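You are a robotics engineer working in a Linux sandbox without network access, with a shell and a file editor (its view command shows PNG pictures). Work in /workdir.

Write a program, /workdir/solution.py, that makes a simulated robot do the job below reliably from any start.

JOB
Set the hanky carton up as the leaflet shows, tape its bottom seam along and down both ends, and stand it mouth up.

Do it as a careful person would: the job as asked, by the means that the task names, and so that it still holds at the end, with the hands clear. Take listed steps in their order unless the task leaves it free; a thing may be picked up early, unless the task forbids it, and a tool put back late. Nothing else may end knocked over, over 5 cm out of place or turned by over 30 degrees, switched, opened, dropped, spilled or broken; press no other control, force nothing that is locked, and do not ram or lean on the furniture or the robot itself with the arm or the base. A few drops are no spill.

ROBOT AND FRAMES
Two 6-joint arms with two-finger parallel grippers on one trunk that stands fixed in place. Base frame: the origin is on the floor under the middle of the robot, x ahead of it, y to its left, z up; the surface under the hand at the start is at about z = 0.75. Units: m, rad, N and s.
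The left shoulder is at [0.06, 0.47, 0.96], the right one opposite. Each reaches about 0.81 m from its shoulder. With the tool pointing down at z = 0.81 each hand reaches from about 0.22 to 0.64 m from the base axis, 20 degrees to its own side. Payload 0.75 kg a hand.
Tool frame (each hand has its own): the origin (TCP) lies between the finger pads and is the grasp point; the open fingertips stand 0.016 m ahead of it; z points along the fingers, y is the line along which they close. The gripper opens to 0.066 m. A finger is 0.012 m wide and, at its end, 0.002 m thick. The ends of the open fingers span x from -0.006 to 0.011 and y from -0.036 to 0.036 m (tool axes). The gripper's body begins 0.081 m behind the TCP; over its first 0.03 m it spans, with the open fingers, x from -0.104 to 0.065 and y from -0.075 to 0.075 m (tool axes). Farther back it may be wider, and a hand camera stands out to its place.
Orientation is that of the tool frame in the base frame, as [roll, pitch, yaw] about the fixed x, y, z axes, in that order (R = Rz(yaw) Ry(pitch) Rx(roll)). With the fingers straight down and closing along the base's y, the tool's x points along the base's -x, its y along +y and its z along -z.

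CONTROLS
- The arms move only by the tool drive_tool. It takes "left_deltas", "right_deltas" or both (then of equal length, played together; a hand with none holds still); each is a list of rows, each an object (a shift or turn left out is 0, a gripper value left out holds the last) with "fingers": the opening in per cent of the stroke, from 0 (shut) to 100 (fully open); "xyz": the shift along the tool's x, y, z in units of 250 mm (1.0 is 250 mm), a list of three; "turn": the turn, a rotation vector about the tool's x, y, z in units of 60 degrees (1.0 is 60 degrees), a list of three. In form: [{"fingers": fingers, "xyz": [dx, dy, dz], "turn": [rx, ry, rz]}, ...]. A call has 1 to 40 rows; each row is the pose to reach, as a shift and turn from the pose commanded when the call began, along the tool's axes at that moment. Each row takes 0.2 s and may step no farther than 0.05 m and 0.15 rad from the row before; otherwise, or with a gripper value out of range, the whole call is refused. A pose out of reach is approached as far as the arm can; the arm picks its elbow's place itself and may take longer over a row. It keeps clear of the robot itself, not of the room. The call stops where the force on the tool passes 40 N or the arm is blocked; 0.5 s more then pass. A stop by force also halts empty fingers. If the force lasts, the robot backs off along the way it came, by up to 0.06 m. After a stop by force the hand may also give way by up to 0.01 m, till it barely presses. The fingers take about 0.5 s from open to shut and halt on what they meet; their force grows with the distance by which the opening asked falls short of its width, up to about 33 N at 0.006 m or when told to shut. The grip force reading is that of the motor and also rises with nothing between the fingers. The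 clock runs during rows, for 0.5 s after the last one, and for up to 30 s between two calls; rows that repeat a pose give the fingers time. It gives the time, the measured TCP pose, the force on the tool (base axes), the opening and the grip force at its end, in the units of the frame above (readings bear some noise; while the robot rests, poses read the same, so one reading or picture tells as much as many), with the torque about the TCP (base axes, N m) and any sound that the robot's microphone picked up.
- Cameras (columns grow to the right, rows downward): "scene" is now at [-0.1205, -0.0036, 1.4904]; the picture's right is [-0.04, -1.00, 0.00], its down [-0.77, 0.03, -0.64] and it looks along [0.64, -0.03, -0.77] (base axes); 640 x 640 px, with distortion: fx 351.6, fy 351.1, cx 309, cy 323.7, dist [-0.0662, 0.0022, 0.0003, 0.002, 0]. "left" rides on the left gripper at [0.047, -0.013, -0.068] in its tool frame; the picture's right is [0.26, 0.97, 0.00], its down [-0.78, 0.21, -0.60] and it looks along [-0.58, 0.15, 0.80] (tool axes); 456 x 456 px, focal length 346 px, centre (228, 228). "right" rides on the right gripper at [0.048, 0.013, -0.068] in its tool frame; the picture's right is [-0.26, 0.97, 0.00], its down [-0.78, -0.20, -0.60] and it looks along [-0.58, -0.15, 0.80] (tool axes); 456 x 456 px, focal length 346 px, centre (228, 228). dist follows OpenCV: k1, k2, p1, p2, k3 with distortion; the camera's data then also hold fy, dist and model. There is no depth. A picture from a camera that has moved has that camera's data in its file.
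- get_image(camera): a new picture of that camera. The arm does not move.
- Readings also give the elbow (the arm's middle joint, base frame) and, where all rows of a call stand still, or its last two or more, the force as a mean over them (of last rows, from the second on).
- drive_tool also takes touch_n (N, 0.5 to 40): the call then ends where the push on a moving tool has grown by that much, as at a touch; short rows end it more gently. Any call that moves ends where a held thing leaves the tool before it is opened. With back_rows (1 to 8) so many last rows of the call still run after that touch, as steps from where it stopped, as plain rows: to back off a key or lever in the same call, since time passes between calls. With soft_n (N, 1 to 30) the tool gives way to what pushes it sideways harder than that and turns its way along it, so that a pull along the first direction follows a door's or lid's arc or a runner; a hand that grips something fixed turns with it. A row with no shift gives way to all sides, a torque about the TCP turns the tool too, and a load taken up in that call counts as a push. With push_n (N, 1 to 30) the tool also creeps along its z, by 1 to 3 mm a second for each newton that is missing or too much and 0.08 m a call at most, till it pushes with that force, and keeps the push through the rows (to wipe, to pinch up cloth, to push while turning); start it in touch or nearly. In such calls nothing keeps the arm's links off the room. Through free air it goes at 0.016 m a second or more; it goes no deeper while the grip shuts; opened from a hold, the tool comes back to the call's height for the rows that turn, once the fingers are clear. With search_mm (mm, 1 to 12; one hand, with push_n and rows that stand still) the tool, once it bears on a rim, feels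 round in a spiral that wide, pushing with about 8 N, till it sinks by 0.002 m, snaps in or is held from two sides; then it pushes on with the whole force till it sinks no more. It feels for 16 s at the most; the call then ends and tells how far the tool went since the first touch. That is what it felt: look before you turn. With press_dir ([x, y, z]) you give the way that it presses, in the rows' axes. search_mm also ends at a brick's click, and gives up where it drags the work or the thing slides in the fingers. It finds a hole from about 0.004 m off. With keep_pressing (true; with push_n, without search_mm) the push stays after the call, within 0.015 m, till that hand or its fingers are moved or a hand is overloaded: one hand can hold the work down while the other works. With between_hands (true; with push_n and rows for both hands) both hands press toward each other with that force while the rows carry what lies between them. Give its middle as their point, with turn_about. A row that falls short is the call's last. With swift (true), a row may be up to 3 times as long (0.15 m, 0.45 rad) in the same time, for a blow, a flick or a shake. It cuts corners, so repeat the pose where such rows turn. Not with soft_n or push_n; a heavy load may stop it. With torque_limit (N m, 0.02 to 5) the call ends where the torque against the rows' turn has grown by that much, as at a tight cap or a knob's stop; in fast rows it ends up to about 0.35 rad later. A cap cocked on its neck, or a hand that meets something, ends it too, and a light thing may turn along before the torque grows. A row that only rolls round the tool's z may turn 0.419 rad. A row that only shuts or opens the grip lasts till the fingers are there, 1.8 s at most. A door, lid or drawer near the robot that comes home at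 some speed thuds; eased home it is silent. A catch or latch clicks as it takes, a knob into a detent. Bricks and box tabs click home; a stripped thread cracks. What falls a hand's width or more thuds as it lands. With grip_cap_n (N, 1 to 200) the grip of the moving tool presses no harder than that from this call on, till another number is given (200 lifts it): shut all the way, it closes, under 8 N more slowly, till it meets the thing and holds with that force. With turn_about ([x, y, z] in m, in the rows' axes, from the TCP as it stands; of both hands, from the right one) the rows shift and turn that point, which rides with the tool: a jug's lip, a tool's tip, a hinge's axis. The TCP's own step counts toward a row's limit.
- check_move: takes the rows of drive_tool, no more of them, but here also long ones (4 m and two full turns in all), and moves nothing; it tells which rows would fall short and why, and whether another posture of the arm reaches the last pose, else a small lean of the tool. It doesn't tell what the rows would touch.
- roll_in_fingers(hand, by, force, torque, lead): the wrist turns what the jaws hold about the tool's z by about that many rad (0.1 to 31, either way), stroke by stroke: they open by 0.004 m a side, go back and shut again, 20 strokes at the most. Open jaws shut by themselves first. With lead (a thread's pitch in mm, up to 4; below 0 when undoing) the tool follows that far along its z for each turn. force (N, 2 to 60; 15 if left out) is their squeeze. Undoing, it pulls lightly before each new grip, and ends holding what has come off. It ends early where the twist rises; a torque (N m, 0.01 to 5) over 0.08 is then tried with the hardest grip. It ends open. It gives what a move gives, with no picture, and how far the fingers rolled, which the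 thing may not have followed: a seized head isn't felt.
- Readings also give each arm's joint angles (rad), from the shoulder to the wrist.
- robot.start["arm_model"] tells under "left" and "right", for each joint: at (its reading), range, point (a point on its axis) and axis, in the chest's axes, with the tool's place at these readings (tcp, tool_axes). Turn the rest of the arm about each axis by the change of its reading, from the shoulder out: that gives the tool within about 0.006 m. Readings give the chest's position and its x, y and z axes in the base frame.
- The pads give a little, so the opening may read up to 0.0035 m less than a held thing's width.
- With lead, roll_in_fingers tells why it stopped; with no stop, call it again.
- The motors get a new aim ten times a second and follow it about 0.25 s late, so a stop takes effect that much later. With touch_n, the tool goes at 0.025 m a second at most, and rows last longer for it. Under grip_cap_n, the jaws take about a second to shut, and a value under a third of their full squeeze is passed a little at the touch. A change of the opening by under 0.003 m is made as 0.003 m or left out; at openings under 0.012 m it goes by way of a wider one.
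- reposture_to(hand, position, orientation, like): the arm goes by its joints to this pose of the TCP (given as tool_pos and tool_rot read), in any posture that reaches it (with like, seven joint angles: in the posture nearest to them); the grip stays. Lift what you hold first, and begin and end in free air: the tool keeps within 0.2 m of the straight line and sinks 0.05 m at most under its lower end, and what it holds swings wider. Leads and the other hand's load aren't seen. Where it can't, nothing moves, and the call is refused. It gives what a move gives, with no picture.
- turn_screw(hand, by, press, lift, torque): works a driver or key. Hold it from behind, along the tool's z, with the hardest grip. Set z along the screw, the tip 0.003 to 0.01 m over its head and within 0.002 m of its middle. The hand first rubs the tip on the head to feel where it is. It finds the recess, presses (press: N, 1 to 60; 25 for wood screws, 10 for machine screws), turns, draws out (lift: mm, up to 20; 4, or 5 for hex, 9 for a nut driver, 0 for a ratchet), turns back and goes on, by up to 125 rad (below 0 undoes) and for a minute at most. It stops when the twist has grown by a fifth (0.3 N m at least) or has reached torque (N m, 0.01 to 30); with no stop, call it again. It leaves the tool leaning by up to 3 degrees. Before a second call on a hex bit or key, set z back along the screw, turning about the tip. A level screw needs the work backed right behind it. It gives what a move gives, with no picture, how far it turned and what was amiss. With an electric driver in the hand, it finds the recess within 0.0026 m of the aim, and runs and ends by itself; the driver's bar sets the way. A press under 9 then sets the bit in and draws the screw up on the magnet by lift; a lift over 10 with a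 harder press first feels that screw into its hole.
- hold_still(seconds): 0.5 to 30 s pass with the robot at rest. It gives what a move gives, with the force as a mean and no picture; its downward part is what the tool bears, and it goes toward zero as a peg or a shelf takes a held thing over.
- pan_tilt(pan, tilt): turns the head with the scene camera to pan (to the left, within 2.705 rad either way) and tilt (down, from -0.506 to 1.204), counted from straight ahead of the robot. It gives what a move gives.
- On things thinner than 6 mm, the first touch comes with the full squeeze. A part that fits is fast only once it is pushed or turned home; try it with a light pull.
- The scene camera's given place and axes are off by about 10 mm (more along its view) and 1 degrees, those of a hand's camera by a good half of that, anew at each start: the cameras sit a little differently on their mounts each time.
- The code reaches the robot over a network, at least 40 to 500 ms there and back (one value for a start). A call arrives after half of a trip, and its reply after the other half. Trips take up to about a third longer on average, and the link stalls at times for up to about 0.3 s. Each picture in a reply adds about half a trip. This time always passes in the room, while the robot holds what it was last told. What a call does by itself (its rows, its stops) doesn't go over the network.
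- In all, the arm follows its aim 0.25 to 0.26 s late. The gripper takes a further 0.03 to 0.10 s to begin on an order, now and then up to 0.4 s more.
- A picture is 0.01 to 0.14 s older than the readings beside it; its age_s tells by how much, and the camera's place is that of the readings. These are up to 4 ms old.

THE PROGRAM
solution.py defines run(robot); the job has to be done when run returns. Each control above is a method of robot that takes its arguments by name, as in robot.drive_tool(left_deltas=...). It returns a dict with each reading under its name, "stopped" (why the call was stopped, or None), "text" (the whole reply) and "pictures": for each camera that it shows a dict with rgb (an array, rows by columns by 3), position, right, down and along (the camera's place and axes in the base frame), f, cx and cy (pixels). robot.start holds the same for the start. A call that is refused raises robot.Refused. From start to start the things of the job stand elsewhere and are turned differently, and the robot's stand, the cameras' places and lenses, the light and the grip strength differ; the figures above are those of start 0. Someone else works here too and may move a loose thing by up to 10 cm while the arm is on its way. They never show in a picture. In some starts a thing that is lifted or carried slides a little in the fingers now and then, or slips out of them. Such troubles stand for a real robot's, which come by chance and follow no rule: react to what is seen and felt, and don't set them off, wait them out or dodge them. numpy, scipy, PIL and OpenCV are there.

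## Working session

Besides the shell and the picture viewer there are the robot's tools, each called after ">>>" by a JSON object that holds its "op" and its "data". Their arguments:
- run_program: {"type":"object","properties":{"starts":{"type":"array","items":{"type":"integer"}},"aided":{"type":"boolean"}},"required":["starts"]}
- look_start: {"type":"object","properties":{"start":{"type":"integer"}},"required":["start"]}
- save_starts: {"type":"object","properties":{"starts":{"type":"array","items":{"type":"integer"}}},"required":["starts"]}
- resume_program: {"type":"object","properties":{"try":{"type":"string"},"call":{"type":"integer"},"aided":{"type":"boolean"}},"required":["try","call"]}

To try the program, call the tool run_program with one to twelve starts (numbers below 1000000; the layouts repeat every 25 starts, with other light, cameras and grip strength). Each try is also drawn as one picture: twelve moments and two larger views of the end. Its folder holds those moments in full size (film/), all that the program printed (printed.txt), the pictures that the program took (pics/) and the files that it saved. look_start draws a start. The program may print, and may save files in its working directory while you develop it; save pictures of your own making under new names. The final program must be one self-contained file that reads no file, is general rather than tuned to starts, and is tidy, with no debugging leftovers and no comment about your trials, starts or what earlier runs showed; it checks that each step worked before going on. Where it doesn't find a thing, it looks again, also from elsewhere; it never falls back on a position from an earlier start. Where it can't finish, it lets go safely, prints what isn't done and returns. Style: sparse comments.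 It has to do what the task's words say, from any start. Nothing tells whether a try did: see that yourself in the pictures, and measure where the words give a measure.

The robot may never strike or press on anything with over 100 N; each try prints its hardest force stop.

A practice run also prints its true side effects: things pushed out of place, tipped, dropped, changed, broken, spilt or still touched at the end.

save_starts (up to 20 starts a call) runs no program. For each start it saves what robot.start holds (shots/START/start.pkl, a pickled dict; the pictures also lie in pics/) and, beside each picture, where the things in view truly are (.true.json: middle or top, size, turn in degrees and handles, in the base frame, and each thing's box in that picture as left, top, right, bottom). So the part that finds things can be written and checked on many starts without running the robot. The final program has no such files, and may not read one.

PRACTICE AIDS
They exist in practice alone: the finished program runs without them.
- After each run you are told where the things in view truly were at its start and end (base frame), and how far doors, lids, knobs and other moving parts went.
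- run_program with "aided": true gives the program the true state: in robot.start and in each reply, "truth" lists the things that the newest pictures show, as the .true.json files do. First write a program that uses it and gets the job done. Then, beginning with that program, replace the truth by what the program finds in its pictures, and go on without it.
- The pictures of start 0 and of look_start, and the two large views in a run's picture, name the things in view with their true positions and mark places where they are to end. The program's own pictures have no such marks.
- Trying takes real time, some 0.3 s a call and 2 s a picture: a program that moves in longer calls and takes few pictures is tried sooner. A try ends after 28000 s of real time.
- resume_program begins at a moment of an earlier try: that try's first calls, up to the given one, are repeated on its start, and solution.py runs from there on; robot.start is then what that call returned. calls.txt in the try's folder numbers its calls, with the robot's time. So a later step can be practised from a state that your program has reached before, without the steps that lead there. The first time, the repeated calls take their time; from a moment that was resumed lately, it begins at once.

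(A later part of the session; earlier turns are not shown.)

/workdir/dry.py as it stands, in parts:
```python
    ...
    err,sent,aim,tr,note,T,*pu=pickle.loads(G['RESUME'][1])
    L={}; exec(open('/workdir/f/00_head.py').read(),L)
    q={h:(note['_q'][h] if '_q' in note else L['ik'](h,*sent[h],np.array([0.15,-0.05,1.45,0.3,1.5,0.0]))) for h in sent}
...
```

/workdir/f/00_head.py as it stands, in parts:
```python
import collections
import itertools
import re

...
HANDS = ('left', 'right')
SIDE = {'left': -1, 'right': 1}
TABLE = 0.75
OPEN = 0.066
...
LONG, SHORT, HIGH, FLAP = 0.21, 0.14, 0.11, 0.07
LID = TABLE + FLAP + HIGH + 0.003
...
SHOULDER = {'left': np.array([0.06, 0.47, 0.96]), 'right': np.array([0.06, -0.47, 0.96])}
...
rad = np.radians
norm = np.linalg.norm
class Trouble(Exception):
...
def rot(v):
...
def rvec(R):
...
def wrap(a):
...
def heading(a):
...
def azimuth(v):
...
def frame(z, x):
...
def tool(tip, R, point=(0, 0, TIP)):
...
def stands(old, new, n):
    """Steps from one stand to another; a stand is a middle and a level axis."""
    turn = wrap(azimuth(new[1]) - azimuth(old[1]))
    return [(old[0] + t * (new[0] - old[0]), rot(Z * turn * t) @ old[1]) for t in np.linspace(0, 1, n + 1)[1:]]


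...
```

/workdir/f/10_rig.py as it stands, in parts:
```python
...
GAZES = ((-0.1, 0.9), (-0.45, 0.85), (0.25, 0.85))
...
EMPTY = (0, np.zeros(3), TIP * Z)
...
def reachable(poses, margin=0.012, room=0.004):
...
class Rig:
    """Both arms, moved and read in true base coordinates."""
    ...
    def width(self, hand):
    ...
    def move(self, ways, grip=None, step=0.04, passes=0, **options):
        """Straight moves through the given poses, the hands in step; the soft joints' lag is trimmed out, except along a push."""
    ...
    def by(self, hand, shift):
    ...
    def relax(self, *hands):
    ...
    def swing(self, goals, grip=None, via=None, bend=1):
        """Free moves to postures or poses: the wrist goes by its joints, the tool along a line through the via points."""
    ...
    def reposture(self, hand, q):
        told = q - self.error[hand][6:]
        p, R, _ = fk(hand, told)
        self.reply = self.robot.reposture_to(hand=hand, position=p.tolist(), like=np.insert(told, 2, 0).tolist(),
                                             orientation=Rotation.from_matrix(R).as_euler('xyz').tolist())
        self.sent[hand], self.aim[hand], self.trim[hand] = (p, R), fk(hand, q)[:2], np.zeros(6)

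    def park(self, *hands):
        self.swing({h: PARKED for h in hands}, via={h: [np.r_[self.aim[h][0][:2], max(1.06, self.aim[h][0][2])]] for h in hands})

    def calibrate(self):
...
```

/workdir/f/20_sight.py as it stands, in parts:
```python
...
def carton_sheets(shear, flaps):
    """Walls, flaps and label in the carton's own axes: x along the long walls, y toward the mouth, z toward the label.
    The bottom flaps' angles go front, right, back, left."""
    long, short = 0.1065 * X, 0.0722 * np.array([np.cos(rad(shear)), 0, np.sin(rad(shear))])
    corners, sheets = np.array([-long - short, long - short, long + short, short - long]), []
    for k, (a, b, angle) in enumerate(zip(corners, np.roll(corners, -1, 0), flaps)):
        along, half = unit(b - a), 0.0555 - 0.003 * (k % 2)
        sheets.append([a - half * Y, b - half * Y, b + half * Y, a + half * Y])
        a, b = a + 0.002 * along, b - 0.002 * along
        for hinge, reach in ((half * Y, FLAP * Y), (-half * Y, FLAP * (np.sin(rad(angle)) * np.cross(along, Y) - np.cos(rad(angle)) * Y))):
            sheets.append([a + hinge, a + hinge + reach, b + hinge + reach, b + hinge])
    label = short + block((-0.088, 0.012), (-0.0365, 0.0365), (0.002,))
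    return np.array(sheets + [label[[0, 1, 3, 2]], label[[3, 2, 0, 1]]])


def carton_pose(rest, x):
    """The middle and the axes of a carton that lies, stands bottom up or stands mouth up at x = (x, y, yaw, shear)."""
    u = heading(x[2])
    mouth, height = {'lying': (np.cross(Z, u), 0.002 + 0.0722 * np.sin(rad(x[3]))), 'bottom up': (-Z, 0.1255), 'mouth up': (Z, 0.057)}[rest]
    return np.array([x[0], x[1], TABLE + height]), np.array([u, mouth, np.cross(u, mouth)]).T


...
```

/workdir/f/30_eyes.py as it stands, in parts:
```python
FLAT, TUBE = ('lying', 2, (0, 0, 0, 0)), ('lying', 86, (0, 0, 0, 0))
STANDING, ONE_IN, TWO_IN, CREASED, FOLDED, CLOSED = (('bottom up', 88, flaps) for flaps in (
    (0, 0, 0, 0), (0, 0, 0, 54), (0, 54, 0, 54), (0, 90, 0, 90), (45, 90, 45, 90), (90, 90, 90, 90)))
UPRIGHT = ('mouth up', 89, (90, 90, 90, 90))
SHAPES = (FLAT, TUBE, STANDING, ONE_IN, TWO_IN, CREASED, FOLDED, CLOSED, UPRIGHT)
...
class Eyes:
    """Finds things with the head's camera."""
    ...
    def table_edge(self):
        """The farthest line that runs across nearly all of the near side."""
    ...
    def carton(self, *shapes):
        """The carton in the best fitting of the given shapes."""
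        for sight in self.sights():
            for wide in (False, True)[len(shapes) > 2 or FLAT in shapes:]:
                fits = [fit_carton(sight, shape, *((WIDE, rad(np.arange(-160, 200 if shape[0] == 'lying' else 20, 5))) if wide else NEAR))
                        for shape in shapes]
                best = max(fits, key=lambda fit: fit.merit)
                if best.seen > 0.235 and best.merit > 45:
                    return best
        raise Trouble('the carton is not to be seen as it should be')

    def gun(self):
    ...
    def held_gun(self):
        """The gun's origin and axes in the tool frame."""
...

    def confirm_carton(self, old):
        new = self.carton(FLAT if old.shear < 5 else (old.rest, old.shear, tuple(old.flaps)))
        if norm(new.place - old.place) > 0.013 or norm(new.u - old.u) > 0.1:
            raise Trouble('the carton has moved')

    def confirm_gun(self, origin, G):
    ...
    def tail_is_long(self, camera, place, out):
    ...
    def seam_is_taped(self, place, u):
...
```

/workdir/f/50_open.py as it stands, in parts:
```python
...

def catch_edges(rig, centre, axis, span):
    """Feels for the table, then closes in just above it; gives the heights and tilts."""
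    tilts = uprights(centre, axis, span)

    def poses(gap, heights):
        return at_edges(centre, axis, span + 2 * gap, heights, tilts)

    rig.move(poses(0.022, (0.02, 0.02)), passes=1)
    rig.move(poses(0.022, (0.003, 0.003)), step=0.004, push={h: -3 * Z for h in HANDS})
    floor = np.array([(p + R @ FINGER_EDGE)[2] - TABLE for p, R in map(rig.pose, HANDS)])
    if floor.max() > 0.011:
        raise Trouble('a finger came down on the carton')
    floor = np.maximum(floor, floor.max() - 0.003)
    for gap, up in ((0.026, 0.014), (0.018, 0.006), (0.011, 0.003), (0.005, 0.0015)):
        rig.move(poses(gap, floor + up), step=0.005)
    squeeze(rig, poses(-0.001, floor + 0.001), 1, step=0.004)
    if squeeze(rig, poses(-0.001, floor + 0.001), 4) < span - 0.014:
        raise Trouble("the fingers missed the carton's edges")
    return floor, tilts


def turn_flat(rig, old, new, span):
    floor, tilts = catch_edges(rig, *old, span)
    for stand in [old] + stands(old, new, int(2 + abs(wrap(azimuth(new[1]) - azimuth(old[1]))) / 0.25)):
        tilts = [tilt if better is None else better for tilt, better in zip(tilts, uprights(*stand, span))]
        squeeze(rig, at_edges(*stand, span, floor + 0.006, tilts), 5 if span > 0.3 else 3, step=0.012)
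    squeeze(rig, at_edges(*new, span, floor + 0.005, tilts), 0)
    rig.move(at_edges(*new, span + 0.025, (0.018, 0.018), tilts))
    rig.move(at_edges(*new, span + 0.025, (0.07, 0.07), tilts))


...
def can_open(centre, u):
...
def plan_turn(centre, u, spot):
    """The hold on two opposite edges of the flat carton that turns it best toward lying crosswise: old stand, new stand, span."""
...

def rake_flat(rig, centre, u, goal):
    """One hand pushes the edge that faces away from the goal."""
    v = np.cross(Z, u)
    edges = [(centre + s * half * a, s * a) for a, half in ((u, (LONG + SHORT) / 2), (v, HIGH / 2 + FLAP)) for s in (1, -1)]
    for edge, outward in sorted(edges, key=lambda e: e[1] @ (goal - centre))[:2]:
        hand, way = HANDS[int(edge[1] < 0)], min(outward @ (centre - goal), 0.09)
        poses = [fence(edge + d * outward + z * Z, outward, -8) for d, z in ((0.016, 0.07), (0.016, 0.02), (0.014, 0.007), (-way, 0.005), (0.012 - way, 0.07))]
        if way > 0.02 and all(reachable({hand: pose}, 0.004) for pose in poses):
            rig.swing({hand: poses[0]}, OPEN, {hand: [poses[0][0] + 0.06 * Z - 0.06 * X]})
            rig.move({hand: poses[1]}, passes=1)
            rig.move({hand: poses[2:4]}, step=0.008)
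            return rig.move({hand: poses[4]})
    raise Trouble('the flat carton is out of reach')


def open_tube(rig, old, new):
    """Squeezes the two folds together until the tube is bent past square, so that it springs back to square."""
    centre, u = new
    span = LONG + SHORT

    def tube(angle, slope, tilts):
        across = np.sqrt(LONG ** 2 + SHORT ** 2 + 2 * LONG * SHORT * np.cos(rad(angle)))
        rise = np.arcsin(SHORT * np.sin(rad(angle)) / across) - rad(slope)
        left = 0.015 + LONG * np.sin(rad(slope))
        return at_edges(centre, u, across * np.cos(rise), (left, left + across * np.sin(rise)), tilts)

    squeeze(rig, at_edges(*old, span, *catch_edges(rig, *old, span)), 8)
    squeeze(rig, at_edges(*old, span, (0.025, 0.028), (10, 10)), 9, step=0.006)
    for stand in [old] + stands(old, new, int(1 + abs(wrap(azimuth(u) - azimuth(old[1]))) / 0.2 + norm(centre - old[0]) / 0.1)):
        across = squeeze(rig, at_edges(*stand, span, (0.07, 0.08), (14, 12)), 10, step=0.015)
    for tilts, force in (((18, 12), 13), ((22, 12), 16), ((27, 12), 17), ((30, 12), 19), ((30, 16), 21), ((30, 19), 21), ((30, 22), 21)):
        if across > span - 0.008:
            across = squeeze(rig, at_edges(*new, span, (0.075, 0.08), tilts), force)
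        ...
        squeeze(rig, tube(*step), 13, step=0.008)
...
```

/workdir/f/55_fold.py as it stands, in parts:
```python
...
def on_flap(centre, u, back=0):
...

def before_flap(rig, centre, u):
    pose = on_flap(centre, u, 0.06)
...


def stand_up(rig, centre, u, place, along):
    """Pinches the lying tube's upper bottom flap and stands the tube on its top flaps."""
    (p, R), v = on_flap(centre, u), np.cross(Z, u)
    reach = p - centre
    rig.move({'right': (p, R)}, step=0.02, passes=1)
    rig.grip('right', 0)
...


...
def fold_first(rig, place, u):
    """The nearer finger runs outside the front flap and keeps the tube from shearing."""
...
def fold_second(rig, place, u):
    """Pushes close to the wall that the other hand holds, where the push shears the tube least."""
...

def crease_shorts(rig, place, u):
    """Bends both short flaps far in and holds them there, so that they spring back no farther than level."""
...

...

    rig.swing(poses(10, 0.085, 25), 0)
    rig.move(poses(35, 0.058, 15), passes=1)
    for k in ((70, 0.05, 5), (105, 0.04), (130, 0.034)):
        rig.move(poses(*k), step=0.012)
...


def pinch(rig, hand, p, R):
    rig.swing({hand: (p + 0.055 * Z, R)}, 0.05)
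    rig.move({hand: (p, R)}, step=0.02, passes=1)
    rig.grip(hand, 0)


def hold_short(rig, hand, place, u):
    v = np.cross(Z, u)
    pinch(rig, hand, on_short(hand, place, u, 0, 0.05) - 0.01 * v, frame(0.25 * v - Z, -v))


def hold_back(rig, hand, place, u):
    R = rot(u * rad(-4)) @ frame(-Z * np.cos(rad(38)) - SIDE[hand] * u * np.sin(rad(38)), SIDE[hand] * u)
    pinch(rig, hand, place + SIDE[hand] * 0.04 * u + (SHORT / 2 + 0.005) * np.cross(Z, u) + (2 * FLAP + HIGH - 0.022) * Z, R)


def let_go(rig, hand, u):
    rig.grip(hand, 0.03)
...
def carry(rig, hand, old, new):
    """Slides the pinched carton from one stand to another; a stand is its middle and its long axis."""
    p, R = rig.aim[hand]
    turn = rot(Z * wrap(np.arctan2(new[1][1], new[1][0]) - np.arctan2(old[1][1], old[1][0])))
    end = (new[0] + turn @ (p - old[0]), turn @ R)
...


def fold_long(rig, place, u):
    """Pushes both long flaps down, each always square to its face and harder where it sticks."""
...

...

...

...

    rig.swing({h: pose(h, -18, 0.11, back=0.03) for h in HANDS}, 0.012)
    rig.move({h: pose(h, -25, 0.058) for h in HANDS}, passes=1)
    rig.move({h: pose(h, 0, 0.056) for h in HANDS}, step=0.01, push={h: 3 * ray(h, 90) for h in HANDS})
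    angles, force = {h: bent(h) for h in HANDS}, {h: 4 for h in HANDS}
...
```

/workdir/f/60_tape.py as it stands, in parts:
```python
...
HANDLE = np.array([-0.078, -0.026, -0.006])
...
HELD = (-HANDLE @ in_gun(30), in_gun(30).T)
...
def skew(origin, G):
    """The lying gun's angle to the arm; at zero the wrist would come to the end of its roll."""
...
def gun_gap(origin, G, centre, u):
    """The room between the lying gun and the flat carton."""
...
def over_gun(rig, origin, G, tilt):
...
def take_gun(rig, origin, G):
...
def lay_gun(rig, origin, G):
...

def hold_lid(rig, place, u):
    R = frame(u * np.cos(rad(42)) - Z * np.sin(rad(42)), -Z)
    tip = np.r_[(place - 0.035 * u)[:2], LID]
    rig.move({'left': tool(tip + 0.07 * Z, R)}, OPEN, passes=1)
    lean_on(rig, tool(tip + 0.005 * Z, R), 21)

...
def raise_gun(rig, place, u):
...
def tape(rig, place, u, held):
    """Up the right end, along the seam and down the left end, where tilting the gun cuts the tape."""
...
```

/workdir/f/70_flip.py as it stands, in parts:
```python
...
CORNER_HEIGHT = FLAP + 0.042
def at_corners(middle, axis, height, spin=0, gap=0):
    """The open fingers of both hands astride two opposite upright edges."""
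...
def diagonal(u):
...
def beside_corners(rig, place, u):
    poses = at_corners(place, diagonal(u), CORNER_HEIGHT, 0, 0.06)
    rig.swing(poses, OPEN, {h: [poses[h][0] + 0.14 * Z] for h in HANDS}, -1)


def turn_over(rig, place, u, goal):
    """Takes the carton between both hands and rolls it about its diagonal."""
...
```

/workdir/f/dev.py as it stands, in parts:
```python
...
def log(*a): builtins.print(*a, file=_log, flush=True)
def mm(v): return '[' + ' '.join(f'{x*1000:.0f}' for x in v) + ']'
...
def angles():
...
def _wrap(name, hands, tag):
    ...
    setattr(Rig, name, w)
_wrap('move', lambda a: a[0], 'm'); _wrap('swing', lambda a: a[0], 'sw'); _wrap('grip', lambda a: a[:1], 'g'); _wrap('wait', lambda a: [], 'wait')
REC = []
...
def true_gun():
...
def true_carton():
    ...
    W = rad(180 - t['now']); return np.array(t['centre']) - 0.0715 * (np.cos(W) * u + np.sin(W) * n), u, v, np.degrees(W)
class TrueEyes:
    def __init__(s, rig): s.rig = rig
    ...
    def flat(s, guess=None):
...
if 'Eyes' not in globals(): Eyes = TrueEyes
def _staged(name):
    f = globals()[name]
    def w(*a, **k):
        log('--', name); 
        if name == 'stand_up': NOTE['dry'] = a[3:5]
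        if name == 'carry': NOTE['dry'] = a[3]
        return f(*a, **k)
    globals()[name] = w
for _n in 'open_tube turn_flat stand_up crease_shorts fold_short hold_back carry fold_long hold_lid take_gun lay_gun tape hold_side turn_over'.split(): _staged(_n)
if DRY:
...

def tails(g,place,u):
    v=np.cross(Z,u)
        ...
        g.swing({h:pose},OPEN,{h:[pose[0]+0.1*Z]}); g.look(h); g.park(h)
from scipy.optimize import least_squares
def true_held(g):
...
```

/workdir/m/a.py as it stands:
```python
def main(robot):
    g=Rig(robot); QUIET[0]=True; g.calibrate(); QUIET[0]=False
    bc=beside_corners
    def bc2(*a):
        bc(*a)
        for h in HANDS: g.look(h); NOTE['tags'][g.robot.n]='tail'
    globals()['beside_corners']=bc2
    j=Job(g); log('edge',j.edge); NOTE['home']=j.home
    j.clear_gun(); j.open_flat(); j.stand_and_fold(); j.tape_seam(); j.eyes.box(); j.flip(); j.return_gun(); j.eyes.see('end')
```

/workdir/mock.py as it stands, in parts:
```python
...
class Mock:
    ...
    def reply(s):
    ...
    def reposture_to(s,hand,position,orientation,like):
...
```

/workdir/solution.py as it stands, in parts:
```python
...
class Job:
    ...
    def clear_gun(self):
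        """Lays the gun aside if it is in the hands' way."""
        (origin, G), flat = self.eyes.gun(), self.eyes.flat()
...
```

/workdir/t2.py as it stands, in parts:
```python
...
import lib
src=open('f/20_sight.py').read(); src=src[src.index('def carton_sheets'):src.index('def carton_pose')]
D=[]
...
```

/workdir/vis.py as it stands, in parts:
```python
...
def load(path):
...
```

```bash
cd /workdir; python3 - <<'EOF'
def sub(fn,a,b):
    s=open(fn).read(); assert s.count(a)==1,(fn,a,s.count(a)); open(fn,'w').write(s.replace(a,b))
sub('f/20_sight.py',"""        a, b = a + 0.002 * along, b - 0.002 * along
        for hinge, reach in ((half * Y, FLAP * Y), (-half * Y, FLAP * (np.sin(rad(angle)) * np.cross(along, Y) - np.cos(rad(angle)) * Y))):
""","""        a, b = a + 0.002 * along, b - 0.002 * along
        bent = np.sin(rad(angle)) * np.cross(along, Y) - np.cos(rad(angle)) * Y
        for hinge, reach in ((half * Y, FLAP * Y), (-half * Y, (FLAP + 0.0015) * bent)):
""")
sub('f/30_eyes.py',"if best.seen > 0.235 and best.merit > 45:","if best.seen > (0.23 if wide else 0.26) and best.merit > 70:")
sub('f/30_eyes.py',"[len(shapes) > 2 or FLAT in shapes:]","[shapes[0] == FLAT:]")
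sub('f/30_eyes.py','''    def confirm_carton(self, old):
        new = self.carton(FLAT if old.shear < 5 else (old.rest, old.shear, tuple(old.flaps)))
''','''    def again(self, old):
        return self.carton((old.rest, old.shear, tuple(old.flaps)))

    def confirm_carton(self, old):
        new = self.again(old)
''')
f='f/50_open.py'
sub(f,'def catch_edges(rig, centre, axis, span):','def catch_edges(rig, centre, axis, span, check):')
sub(f,'''    rig.move(poses(0.022, (0.02, 0.02)), passes=1)
''','''    above = poses(0.02, (0.07, 0.07))
    rig.swing(above, OPEN, {h: [above[h][0] + 0.05 * Z - 0.04 * SIDE[h] * Y] for h in HANDS})
    check()
    rig.move(poses(0.022, (0.02, 0.02)), passes=1)
''')
sub(f,'''def turn_flat(rig, old, new, span):
    floor, tilts = catch_edges(rig, *old, span)''','''def turn_flat(rig, old, new, span, check):
    floor, tilts = catch_edges(rig, *old, span, check)''')
sub(f,'def open_tube(rig, old, new):','def open_tube(rig, old, new, check):')
sub(f,'*catch_edges(rig, *old, span)), 8)','*catch_edges(rig, *old, span, check)), 8)')
sub(f,'def rake_flat(rig, centre, u, goal):','def rake_flat(rig, centre, u, goal, check):')
sub(f,'''            rig.move({hand: poses[1]}, passes=1)''','''            check()
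            rig.move({hand: poses[1]}, passes=1)''')
f='f/55_fold.py'
s=open(f).read(); a=s.index('def before_flap'); b=s.index('    reach = p - centre')
s=s[:a]+'''def stand_up(rig, centre, u, place, along, check):
    """Pinches the lying tube's upper bottom flap and stands the tube on its top flaps."""
    (p, R), before, v = on_flap(centre, u), on_flap(centre, u, 0.06), np.cross(Z, u)
    if not reachable({'right': before}, 0.004):
        raise Trouble('the lying carton is out of reach')
    rig.swing({'right': before}, 0.05, {'right': [before[0] + 0.06 * u - 0.02 * v + 0.1 * Z]}, -1)
    check()
'''+s[b:]; open(f,'w').write(s)
sub(f,'def crease_shorts(rig, place, u):','def crease_shorts(rig, place, u, check):')
sub(f,'''    rig.swing(poses(10, 0.085, 25), 0)
''','''    rig.swing(poses(10, 0.085, 25), 0)
    check()
''')
sub(f,'''def pinch(rig, hand, p, R):
    rig.swing({hand: (p + 0.055 * Z, R)}, 0.05)
''','''def pinch(rig, hand, p, R, check):
    rig.swing({hand: (p + 0.055 * Z, R)}, 0.05)
    check()
''')
sub(f,'def hold_short(rig, hand, place, u):','def hold_short(rig, hand, place, u, check):')
sub(f,'frame(0.25 * v - Z, -v))','frame(0.25 * v - Z, -v), check)')
sub(f,'def hold_back(rig, hand, place, u):','def hold_back(rig, hand, place, u, check):')
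sub(f,'- 0.022) * Z, R)\n\n\ndef let_go','- 0.022) * Z, R, check)\n\n\ndef let_go')
sub(f,'def fold_long(rig, place, u):','def fold_long(rig, place, u, check):')
sub(f,'''for h in HANDS}, 0.012)
''','''for h in HANDS}, 0.012)
    check()
''')
sub(f,'np.arctan2(new[1][1], new[1][0]) - np.arctan2(old[1][1], old[1][0])','azimuth(new[1]) - azimuth(old[1])')
f='f/60_tape.py'
sub(f,'''def hold_lid(rig, place, u):''','''def hold_lid(rig, place, u, check):''')
sub(f,'''    rig.move({'left': tool(tip + 0.07 * Z, R)}, OPEN, passes=1)
''','''    rig.swing({'left': tool(tip + 0.075 * Z, R)}, OPEN)
    check()
    rig.move({'left': tool(tip + 0.07 * Z, R)}, passes=1)
''')
sub('f/10_rig.py','''        self.reply = self.robot.reposture_to(hand=hand, position=p.tolist(), like=np.insert(told, 2, 0).tolist(),
                                             orientation=Rotation.from_matrix(R).as_euler('xyz').tolist())
''','''        try:
            self.reply = self.robot.reposture_to(hand=hand, position=p.tolist(), like=np.insert(told, 2, 0).tolist(),
                                                 orientation=Rotation.from_matrix(R).as_euler('xyz').tolist())
        except self.robot.Refused as refusal:
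            raise Trouble(str(refusal))
''')
sub('f/00_head.py','import collections\n','import collections\nimport contextlib\n')
s=open('f/70_flip.py').read(); a=s.index('def turn_over')
s=s[:a]+'''def lift_box(rig, old, new, over):
    """Takes the carton between both hands to a new stand of its diagonal; on the way it may be rolled over about it."""
    def bring(middle, axis, height, spin=0, force=6, **options):
        rig.move(at_corners(middle, axis, height, spin), push={h: -SIDE[h] * force * axis for h in HANDS}, **options)

    spin, low = (np.pi, LID - TABLE - CORNER_HEIGHT) if over else (0, CORNER_HEIGHT)
    rig.move(at_corners(*old, CORNER_HEIGHT, 0, 0.012), step=0.015, passes=1)
    for force in (3, 6):
        bring(*old, CORNER_HEIGHT, 0, force, step=0.004)
    bring(*old, CORNER_HEIGHT + 0.02, step=0.005)
    for stand, height in zip(stands(old, new, 2), (0.15, 0.17) if over else (0.132, 0.132)):
        bring(*stand, height, step=0.012)
    for angle in np.linspace(0, spin, 1 + 6 * over)[1:]:
        bring(*new, 0.17, angle)
    bring(*new, low + 0.015, spin, step=0.015)
    bring(*new, low - 0.004, spin, step=0.004)
    bring(*new, low - 0.004, spin, 0)
    for up, gap, step in ((0.012, 0.025, 0.01), (0.06, 0.05, 0.02), (0.17, 0.08, 0.04)):
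        rig.move(at_corners(*new, low + up, spin, gap), step=step)
    rig.park(*HANDS)
'''
s=s.replace('''    rig.swing(poses, OPEN,''','''    if not reachable(poses, 0.004, 0):
        raise Trouble("the carton's corners are out of reach")
    rig.swing(poses, OPEN,''')
open('f/70_flip.py','w').write(s)
EOF
cat > f/80_job.py <<'EOF'


# ---------------------------------------------------------------- the job

def withdraw(rig, *hands):
    """Lets go, backs off along the fingers and parks, as far as each is possible."""
    rig.relax(*hands)
    rig.load.update({h: EMPTY for h in hands})
    with contextlib.suppress(Trouble):
        rig.move({h: rig.aim[h] for h in hands}, {h: min(rig.width(h) + 0.03, OPEN) for h in hands})
        rig.move({h: rig.by(h, 0.03 * Z - 0.05 * rig.aim[h][1][:, 2]) for h in hands}, step=0.015)
    with contextlib.suppress(Trouble):
        rig.park(*hands)


def stands_at(carton, place, u):
    return norm(carton.place - place) < 0.04 and norm(carton.u - u) < 0.22


class Job:
    def __init__(self, rig):
        self.rig, self.eyes = rig, Eyes(rig)
        edge = self.eyes.table_edge()
        self.turning, opening, folding, taping, self.end = (np.array([max(least, edge + depth), y, TABLE]) for depth, least, y in (
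            (0.13, 0.36, 0), (0.15, 0.435, 0.01), (0.1, 0.4, 0), (0.13, 0.41, -0.085), (0.12, 0.42, 0.03)))
        self.opening, self.folding = (opening, -Y), (folding, heading(rad(-92)))
        self.taping = taping, heading(azimuth(taping - SHOULDER['right']) - rad(87))
        self.home = self.rest = None
        self.creased, self.taped, self.strips = False, False, 0

    def check(self, carton):
        return lambda: self.eyes.confirm_carton(carton)

    def grasp_gun(self):
        pose = self.eyes.gun()
        over_gun(self.rig, *pose, 27)
        self.eyes.confirm_gun(*pose)
        take_gun(self.rig, *pose)
        self.home, self.rest = self.home or pose, pose

    def put_gun_down(self):
        over_gun(self.rig, *self.rest, 30)
        lay_gun(self.rig, *self.rest)
        self.rig.park('right')

    def shift_gun(self, origin, G):
        self.grasp_gun()
        if skew(*self.rest) * skew(origin, G) < 0:
            self.rig.move({'right': self.rig.by('right', 0.12 * Z)}, step=0.02)
            over_gun(self.rig, origin, G, 30)
        else:
            self.rig.move({'right': self.rig.by('right', 0.03 * Z)}, step=0.015)
        lay_gun(self.rig, origin, G)
        self.rig.park('right')

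    def clear_gun(self, flat):
        """Lays the gun aside if it is in the hands' way."""
        origin, G = self.eyes.gun()
        if origin[1] < -0.49 or origin[1] < -0.325 and gun_gap(origin, G, flat.place, flat.u) > 0.068:
            return
        for y in np.arange(-0.4, -0.52, -0.015):
            aside = np.array([min(origin[0], 0.52), y, origin[2]])
            turned = rot(Z * (azimuth(aside - SHOULDER['right']) + np.copysign(rad(20), skew(origin, G))))
            if gun_gap(aside, turned, flat.place, flat.u) > 0.08:
                break
        self.shift_gun(aside, turned)

    def return_gun(self):
        for _ in range(3):
            origin, G = self.eyes.gun()
            if norm(origin - self.home[0]) < 0.025 and abs(rvec(G @ self.home[1].T)[2]) < 0.3:
                return
            self.shift_gun(*self.home)
        raise Trouble('the tape gun is not back in its place')

    def turn(self, flat):
        self.clear_gun(flat)
        plan = plan_turn(flat.place, flat.u, self.turning)
        if plan:
            turn_flat(self.rig, *plan, self.check(flat))
        else:
            rake_flat(self.rig, flat.place, flat.u, self.turning, self.check(flat))
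        self.rig.park(*HANDS)

    def open(self, flat):
        self.clear_gun(flat)
        open_tube(self.rig, (flat.place, flat.u), self.opening, self.check(flat))
        self.rig.park(*HANDS)

    def stand(self, tube):
        stand_up(self.rig, tube.place + (SHORT / 2 + 0.003) * Z, tube.u, *self.folding, self.check(tube))
        let_go(self.rig, 'right', -Y)

    def slide(self, box, goal):
        self.rig.move({'right': self.rig.by('right', 0.12 * box.u * (self.rig.aim['right'][0][1] > -0.2) + 0.03 * Z)})
        hold_back(self.rig, 'left', box.place, box.u, self.check(box))
        carry(self.rig, 'left', (box.place, box.u), goal)
        let_go(self.rig, 'left', goal[1])

    def fold_left(self, box):
        hold_short(self.rig, 'right', box.place, box.u, self.check(box))
        box = self.eyes.again(box)
        fold_first(self.rig, box.place, box.u)
        let_go(self.rig, 'right', box.u)

    def fold_right(self, box):
        hold_back(self.rig, 'left', box.place, box.u, self.check(box))
        fold_second(self.rig, box.place, box.u)
        let_go(self.rig, 'left', box.u)

    def crease(self, box):
        crease_shorts(self.rig, box.place, box.u, self.check(box))
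        self.creased = True

    def fold_longs(self, box):
        fold_long(self.rig, box.place, box.u, self.check(box))

    def shift(self, box):
        beside_corners(self.rig, box.place, box.u)
        self.eyes.confirm_carton(box)
        lift_box(self.rig, (box.place, diagonal(box.u)), (self.taping[0], diagonal(self.taping[1])), False)

    def tape_seam(self, box):
        rig, eyes = self.rig, self.eyes
        rig.park('right')
        hold_lid(rig, box.place, box.u, self.check(box))
        self.grasp_gun()
        box = eyes.carton(CLOSED, FOLDED)
        if min(box.flaps) < 75:
            raise Trouble('the long flaps are not held shut')
        raise_gun(rig, box.place, box.u)
        tape(rig, box.place, box.u, eyes.held_gun())
        self.taped, self.strips = True, self.strips + 1
        self.put_gun_down()

    def inspect(self, sound):
        if not sound and self.strips < 3:
            self.taped = False
            raise Trouble('the tape does not run along the seam and down both ends')
        if not sound:
            print('Not done: the tape does not run along the whole seam and down both ends.')

    def flip(self, box):
        eyes, place, u = self.eyes, box.place, box.u
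        self.inspect(eyes.seam_is_taped(place, u) and eyes.tail_is_long('scene', place, -u))
        beside_corners(self.rig, place, u)
        eyes.confirm_carton(box)
        self.inspect(eyes.tail_is_long('right', place, u))
        lift_box(self.rig, (place, diagonal(u)), (self.end, heading(rad(-84))), True)

    def next_step(self, carton):
        """What the carton needs next, and the shape that this should leave it in."""
        front, right, back, left = carton.flaps
        same = carton.rest, 88, tuple(carton.flaps)
        if carton.rest == 'lying':
            if carton.shear > 20:
                return self.stand, STANDING
            return (self.open, TUBE) if can_open(carton.place, carton.u) else (self.turn, FLAT)
        if self.taped and min(front, back) > 80:
            return self.flip, UPRIGHT
        if min(front, back) > 24:
            return (self.tape_seam, CLOSED) if stands_at(carton, *self.taping) else (self.shift, same)
        goal = self.taping if self.creased else self.folding
        if not stands_at(carton, *goal):
            return lambda box: self.slide(box, goal), same
        if self.creased:
            return self.fold_longs, FOLDED
        return (self.fold_left, ONE_IN) if left < 30 else (self.fold_right, TWO_IN) if right < 30 else (self.crease, CREASED)

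    def recover(self):
        """Gets both hands clear; a gun that is still held goes back to where it lay."""
        rig = self.rig
        if rig.load['right'] is not EMPTY and rig.width('right') > 0.012:
            with contextlib.suppress(Trouble):
                rig.relax('right')
                rig.move({'right': rig.by('right', 0.09 * Z)}, step=0.012)
            withdraw(rig, 'left')
            with contextlib.suppress(Trouble):
                rig.move({'right': rig.by('right', (min(rig.aim['right'][0][1], -0.2) - rig.aim['right'][0][1]) * Y)}, step=0.012)
                return self.put_gun_down()
        withdraw(rig, *HANDS)

    def work(self):
        """Looks at the carton and does what it needs next, until it stands mouth up."""
        shapes, troubles = (FLAT,), []
        for _ in range(45):
            try:
                carton = self.eyes.carton(*shapes)
                if carton.rest == 'mouth up':
                    return self.return_gun()
                step, shape = self.next_step(carton)
                shapes = tuple(dict.fromkeys((shape, (carton.rest, carton.shear, tuple(carton.flaps)))))
                step(carton)
            except Trouble as trouble:
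                troubles.append(str(trouble))
                if len(troubles) > 9 or troubles.count(troubles[-1]) > 4:
                    raise
                print(f'Looking again, since {trouble}.')
                self.recover()
                shapes = (CLOSED, FOLDED, UPRIGHT) if self.taped else (FOLDED, CREASED, CLOSED) if self.creased else SHAPES[:5]
        raise Trouble('the steps do not have their effect')


def run(robot):
    rig, job = Rig(robot), None
    try:
        rig.calibrate()
        job = Job(rig)
        job.work()
        print('The carton is set up, taped and stands mouth up.')
    except Trouble as trouble:
        print(f'Not done: the carton is not taped and stood mouth up with the gun put back, since {trouble}.')
        if job is None:
            return withdraw(rig, *HANDS)
        job.recover()
        if job.home:
            with contextlib.suppress(Trouble):
                job.return_gun()
            job.recover()
EOF
python3 - <<'EOF'
s=open('/workdir/f/dev.py').read()
a=s.index('class TrueEyes'); b=s.index('def _staged')
s=s[:a]+'''def _eye(name, f):
    g = getattr(Eyes, name)
    def w(e, *a):
        t = __import__('time').process_time()
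        try: r = g(e, *a)
        except Trouble as x: log(e.rig.robot.n, 'see', name, 'FAILED', angles()); NOTE.setdefault('tags', {})[e.rig.robot.n] = 'failed ' + name; raise
        NOTE.setdefault('tags', {})[e.rig.robot.n] = name; log(e.rig.robot.n, f"{e.rig.reply['time_s']:.0f}s see", f(e, r), f"({__import__('time').process_time()-t:.0f}s)"); return r
    setattr(Eyes, name, w)
def _carton(e, r):
    out = f'{r.rest} {mm(r.place[:2])} {np.degrees(azimuth(r.u)):.0f} W{r.shear:.0f} {r.flaps} q{r.seen:.2f}/{r.merit:.0f}'
    if 'hanky carton back wall' in TRUTH:
        c, u, v, W = true_carton(); out += f' d{mm((r.place-c)[:2])} {np.degrees(wrap(azimuth(r.u)-azimuth(u))):.0f} ' + angles().split('[')[0]
    return out
_eye('carton', _carton); _eye('table_edge', lambda e, r: f'edge {r:.3f}')
_eye('gun', lambda e, r: f'gun {mm(r[0][:2])} {np.degrees(azimuth(r[1][:,0])):.0f}' + (f' d{mm((r[0]-true_gun()[0])[:2])}' if 'blue tape gun' in TRUTH else ''))
_eye('held_gun', lambda e, r: f'held {mm((r[0]+r[1]@HANDLE)@HELD[1])} {np.degrees(rvec(HELD[1].T@r[1])).round(1)}')
_eye('tail_is_long', lambda e, r: f'tail {r}'); _eye('seam_is_taped', lambda e, r: f'seam {r}')
_tc = tape_contrast
def tape_contrast(v, a, b, c, n):
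    r = _tc(v, a, b, c, n); log('say contrast', (r if n > 2 else _tc(v, a, b, c, 4)).round(2)); return r
def print(*a): log('say', *a); builtins.print(*a)
_ns = Job.next_step
def ns(j, c):
    NOTE['job'] = {k: v for k, v in j.__dict__.items() if k not in ('rig', 'eyes')}; r = _ns(j, c); log('say step', r[0].__name__); return r
Job.next_step = ns
_fe = fit_errors
def fit_errors(views):
    r = _fe(views); log('say agree', r[1].astype(int), 'doubt', *[np.degrees(r[2][h][6:]).round(2) for h in HANDS]); return r
real_run = run
def resumed(robot):
    j = Job.__new__(Job); j.rig = Rig(robot); j.rig.head = GAZES[0]; j.eyes = Eyes(j.rig); j.__dict__.update(NOTE['job']); return j
'''+s[b:]
s=s.replace("hold_side turn_over'","hold_side lift_box withdraw'").replace("        if name == 'stand_up': NOTE['dry'] = a[3:5]\n        if name == 'carry': NOTE['dry'] = a[3]\n","")
a=s.index('def tails('); b=s.index('from scipy.optimize import least_squares'); s=s[:a]+s[b:]
s=s.replace("_wrap('move', lambda","_cal = Rig.calibrate\ndef cal(g): QUIET[0] = True; _cal(g); QUIET[0] = False\nRig.calibrate = cal\n_wrap('move', lambda")
open('/workdir/f/dev.py','w').write(s)
EOF
printf 'def main(robot):\n    real_run(robot)\n' > m/a.py
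cat > S <<'EOF'
#!/bin/bash
for d in /workdir/runs/$1*; do echo "== $d"; grep -v 'heard: rip[, rip]*$' $d/log.txt | grep -E "${4:- see |!!|ENDED|^say}" | cut -c1-${2:-150} | tail -${3:-100}; grep -A22 Traceback $d/printed.txt; done
EOF
python3 build.py m/a.py; python3 -m pyflakes solution.py 2>/dev/null | head
```

```text
(no output)
```

>>> {"op": "run_program", "data": {"starts": [31,46], "aided": true}}

```text
start 31: the program ran to its end; ended at 287 s after 78 calls; force stops 0; side effects: none; picture: runs/073_start31/film.png
truly, at the start (base frame, m): hanky carton middle [0.466, 0.077, 0.751], turned -97.0 degrees; hanky carton left bottom flap middle [0.384, 0.123, 0.757], turned to 0.0 degrees (shut 90.0, open 0.0); hanky carton front bottom flap middle [0.377, 0.089, 0.751], turned to 0.0 degrees (shut 90.0, open 0.0); hanky carton left wall middle [0.471, 0.112, 0.757], turned to 2.0 degrees (shut 90.0, open 0.0); hanky carton back bottom flap middle [0.359, -0.05, 0.76], turned to 0.0 degrees (shut 90.0, open 0.0); hanky carton left top flap middle [0.557, 0.101, 0.757], turned to 0.0 degrees (shut 90.0, open 0.0); hanky carton front top flap middle [0.556, 0.066, 0.751], turned to 0.0 degrees (shut 90.0, open 0.0); hanky carton back wall middle [0.449, -0.062, 0.76], turned to 178.0 degrees (shut 90.0, open 0.0); marker pen middle [0.605, 0.375, 0.759], turned 7.0 degrees; hanky carton back top flap middle [0.538, -0.073, 0.76], turned to 0.0 degrees (shut 90.0, open 0.0); new tape roll middle [0.605, 0.465, 0.774], turned -90.0 degrees; blue tape gun middle [0.466, -0.352, 0.779], turned 8.0 degrees; carton leaflet middle [0.796, 0.104, 0.883], turned -73.0 degrees
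truly, at the end (base frame, m): hanky carton middle [0.422, 0.005, 0.751], turned -86.0 degrees; blue tape gun middle [0.466, -0.352, 0.779], turned 8.0 degrees; hanky carton right wall middle [0.43, -0.107, 0.823], turned to 86.0 degrees (shut 90.0, open 0.0); hanky carton left wall middle [0.415, 0.106, 0.823], turned to 86.0 degrees (shut 90.0, open 0.0); hanky carton left top flap middle [0.502, 0.112, 0.823], turned to 0.0 degrees (shut 90.0, open 0.0); hanky carton right bottom flap middle [0.343, -0.113, 0.823], turned to -0.9 degrees (shut 90.0, open 0.0); hanky carton right top flap middle [0.517, -0.1, 0.823], turned to 1.1 degrees (shut 90.0, open 0.0); hanky carton left bottom flap middle [0.328, 0.1, 0.823], turned to 0.0 degrees (shut 90.0, open 0.0); new tape roll middle [0.605, 0.465, 0.774], turned -90.0 degrees; marker pen middle [0.605, 0.375, 0.759], turned 7.0 degrees; hanky carton back wall middle [0.423, -0.005, 0.894], turned to 94.0 degrees (shut 90.0, open 0.0); hanky carton back bottom flap middle [0.332, -0.011, 0.894], turned to 0.0 degrees (shut 90.0, open 0.0); hanky carton back top flap middle [0.513, 0.001, 0.894], turned to 0.0 degrees (shut 90.0, open 0.0)
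truly, parts that move: hanky carton left bottom flap turns from 90 (shut) to 0 (open) degrees: 0 at the start, 0 to 0 on the way, 0 at the end; hanky carton front bottom flap turns from 90 (shut) to 0 (open) degrees: 0 at the start, 0 to 1.6 on the way, 1.2 at the end; hanky carton left wall turns from 90 (shut) to 0 (open) degrees: 2 at the start, 2 to 135.1 on the way, 86 at the end; hanky carton back bottom flap turns from 90 (shut) to 0 (open) degrees: 0 at the start, 0 to 0 on the way, 0 at the end; hanky carton left top flap turns from 90 (shut) to 0 (open) degrees: 0 at the start, 0 to 0 on the way, 0 at the end; hanky carton front top flap turns from 90 (shut) to 0 (open) degrees: 0 at the start, 0 to 3.5 on the way, 0.9 at the end; hanky carton back wall turns from 90 (shut) to 0 (open) degrees: 178 at the start, 45 to 178 on the way, 94 at the end; hanky carton back top flap turns from 90 (shut) to 0 (open) degrees: 0 at the start, 0 to 0 on the way, 0 at the end
Looking again, since the lying carton is out of reach.
Looking again, since the lying carton is out of reach.
Looking again, since the lying carton is out of reach.
Looking again, since the lying carton is out of reach.
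Not done: the carton is not taped and stood mouth up with the gun put back, since the lying carton is out of reach.

start 46: the program ran to its end; ended at 309 s after 79 calls; force stops 0; side effects: none; picture: runs/073_start46/film.png
truly, at the start (base frame, m): hanky carton middle [0.413, -0.038, 0.751], turned -98.0 degrees; hanky carton left bottom flap middle [0.332, 0.01, 0.757], turned to 0.0 degrees (shut 90.0, open 0.0); hanky carton left wall middle [0.418, -0.003, 0.757], turned to 2.0 degrees (shut 90.0, open 0.0); hanky carton back bottom flap middle [0.304, -0.163, 0.76], turned to 0.0 degrees (shut 90.0, open 0.0); hanky carton back wall middle [0.393, -0.176, 0.76], turned to 178.0 degrees (shut 90.0, open 0.0); hanky carton front bottom flap middle [0.324, -0.025, 0.751], turned to 0.0 degrees (shut 90.0, open 0.0); hanky carton left top flap middle [0.504, -0.015, 0.757], turned to 0.0 degrees (shut 90.0, open 0.0); marker pen middle [0.555, 0.275, 0.759], turned 7.0 degrees; hanky carton front top flap middle [0.503, -0.051, 0.751], turned to 0.0 degrees (shut 90.0, open 0.0); hanky carton back top flap middle [0.483, -0.189, 0.76], turned to 0.0 degrees (shut 90.0, open 0.0); new tape roll middle [0.555, 0.365, 0.774], turned -90.0 degrees; carton leaflet middle [0.703, -0.065, 0.883], turned -79.0 degrees; blue tape gun middle [0.44, -0.448, 0.779], turned -4.0 degrees
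truly, at the end (base frame, m): hanky carton middle [0.432, 0.004, 0.751], turned -89.0 degrees; blue tape gun middle [0.44, -0.448, 0.779], turned -4.0 degrees; new tape roll middle [0.555, 0.365, 0.774], turned -90.0 degrees; hanky carton left wall middle [0.431, 0.107, 0.823], turned to 86.6 degrees (shut 90.0, open 0.0); hanky carton right wall middle [0.434, -0.106, 0.823], turned to 86.6 degrees (shut 90.0, open 0.0); marker pen middle [0.555, 0.275, 0.759], turned 7.0 degrees; hanky carton left top flap middle [0.518, 0.108, 0.823], turned to 0.0 degrees (shut 90.0, open 0.0); hanky carton left bottom flap middle [0.344, 0.105, 0.823], turned to 0.0 degrees (shut 90.0, open 0.0); hanky carton right bottom flap middle [0.347, -0.108, 0.823], turned to 0.1 degrees (shut 90.0, open 0.0); hanky carton right top flap middle [0.521, -0.105, 0.823], turned to -0.0 degrees (shut 90.0, open 0.0); hanky carton back wall middle [0.432, -0.004, 0.894], turned to 93.4 degrees (shut 90.0, open 0.0); hanky carton back bottom flap middle [0.342, -0.005, 0.894], turned to 0.1 degrees (shut 90.0, open 0.0); hanky carton back top flap middle [0.523, -0.002, 0.894], turned to 0.0 degrees (shut 90.0, open 0.0)
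truly, parts that move: hanky carton left bottom flap turns from 90 (shut) to 0 (open) degrees: 0 at the start, 0 to 0 on the way, 0 at the end; hanky carton left wall turns from 90 (shut) to 0 (open) degrees: 2 at the start, 2 to 135 on the way, 86.6 at the end; hanky carton back bottom flap turns from 90 (shut) to 0 (open) degrees: 0 at the start, 0 to 0.1 on the way, 0.1 at the end; hanky carton back wall turns from 90 (shut) to 0 (open) degrees: 178 at the start, 45 to 178 on the way, 93.4 at the end; hanky carton front bottom flap turns from 90 (shut) to 0 (open) degrees: 0 at the start, 0 to 0.2 on the way, 0.2 at the end; hanky carton left top flap turns from 90 (shut) to 0 (open) degrees: 0 at the start, 0 to 0 on the way, 0 at the end; hanky carton front top flap turns from 90 (shut) to 0 (open) degrees: 0 at the start, 0 to 0.3 on the way, 0.3 at the end; hanky carton back top flap turns from 90 (shut) to 0 (open) degrees: 0 at the start, 0 to 0 on the way, 0 at the end
Looking again, since the lying carton is out of reach.
Looking again, since the lying carton is out of reach.
Looking again, since the lying carton is out of reach.
Looking again, since the lying carton is out of reach.
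Not done: the carton is not taped and stood mouth up with the gun put back, since the lying carton is out of reach.
```

```bash
cd /workdir; wc -l f/*.py; ./S 073 200 40 | head -80
```

```text
  237 f/00_head.py
  216 f/10_rig.py
  237 f/20_sight.py
   82 f/30_eyes.py
  135 f/50_open.py
  149 f/55_fold.py
  185 f/60_tape.py
   47 f/70_flip.py
  219 f/80_job.py
  128 f/dev.py
 1635 total
== /workdir/runs/073_start31
say agree [189 287 157 224 132 173 152 128 221 224 153 199 212 147 179 155 130] doubt [0.02 0.06 0.05 0.02 0.02 0.45] [0.03 0.05 0.04 0.01 0.01 0.45]
28 40s see edge 0.272 (1s)
29 40s see lying [464 7] -98 W2 [0 0 0 0] q0.37/266 d[6 -2] -0 W=2   (19s)
say step open
30 40s see gun [503 -342] 8 d[4 -5] (8s)
32 82s see lying [464 8] -97 W2 [0 0 0 0] q0.37/272 d[5 -1] 0 W=2   (20s)
59 137s see lying [426 0] -86 W85 [0 0 0 0] q0.39/294 d[4 -0] 0 W=86   (9s)
say step stand
say Looking again, since the lying carton is out of reach.
63 150s see lying [426 1] -86 W85 [0 0 0 0] q0.40/308 d[4 -0] 0 W=86   (71s)
say step stand
say Looking again, since the lying carton is out of reach.
67 184s see lying [426 -4] -86 W89 [0 0 0 0] q0.39/292 d[3 -5] -0 W=86   (65s)
say step stand
say Looking again, since the lying carton is out of reach.
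71 218s see lying [424 -0] 94 W96 [0 0 0 0] q0.38/284 d[2 -1] 180 W=86   (64s)
say step stand
say Looking again, since the lying carton is out of reach.
75 252s see lying [426 -4] -86 W89 [0 0 0 0] q0.38/286 d[3 -5] -0 W=86   (72s)
say step stand
say Not done: the carton is not taped and stood mouth up with the gun put back, since the lying carton is out of reach.
== /workdir/runs/073_start46
say agree [ 95 270 184 243  82 188  94 130 149 160 160 161 117 122 135 133 110] doubt [0.03 0.07 0.06 0.02 0.02 0.45] [0.03 0.05 0.04 0.01 0.01 0.45]
28 46s see edge 0.222 (1s)
29 46s see lying [409 -101] -98 W2 [0 0 0 0] q0.34/222 d[6 4] 0 W=2   (20s)
say step open
30 46s see gun [485 -438] -4 d[9 3] (8s)
32 93s see lying [410 -101] -98 W2 [0 0 0 0] q0.34/227 d[7 4] 0 W=2   (20s)
60 155s see lying [434 6] -88 W88 [0 0 0 0] q0.38/260 d[2 5] 1 W=87   (8s)
say step stand
say Looking again, since the lying carton is out of reach.
64 168s see lying [434 6] -88 W88 [0 0 0 0] q0.38/257 d[2 5] 1 W=87   (78s)
say step stand
say Looking again, since the lying carton is out of reach.
68 203s see lying [434 5] -88 W88 [0 0 0 0] q0.38/260 d[2 4] 1 W=87   (54s)
say step stand
say Looking again, since the lying carton is out of reach.
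72 238s see lying [434 5] -88 W88 [0 0 0 0] q0.38/258 d[2 5] 1 W=87   (65s)
say step stand
say Looking again, since the lying carton is out of reach.
76 273s see lying [434 6] -88 W88 [0 0 0 0] q0.38/259 d[2 5] 1 W=87   (58s)
say step stand
say Not done: the carton is not taped and stood mouth up with the gun put back, since the lying carton is out of reach.
```

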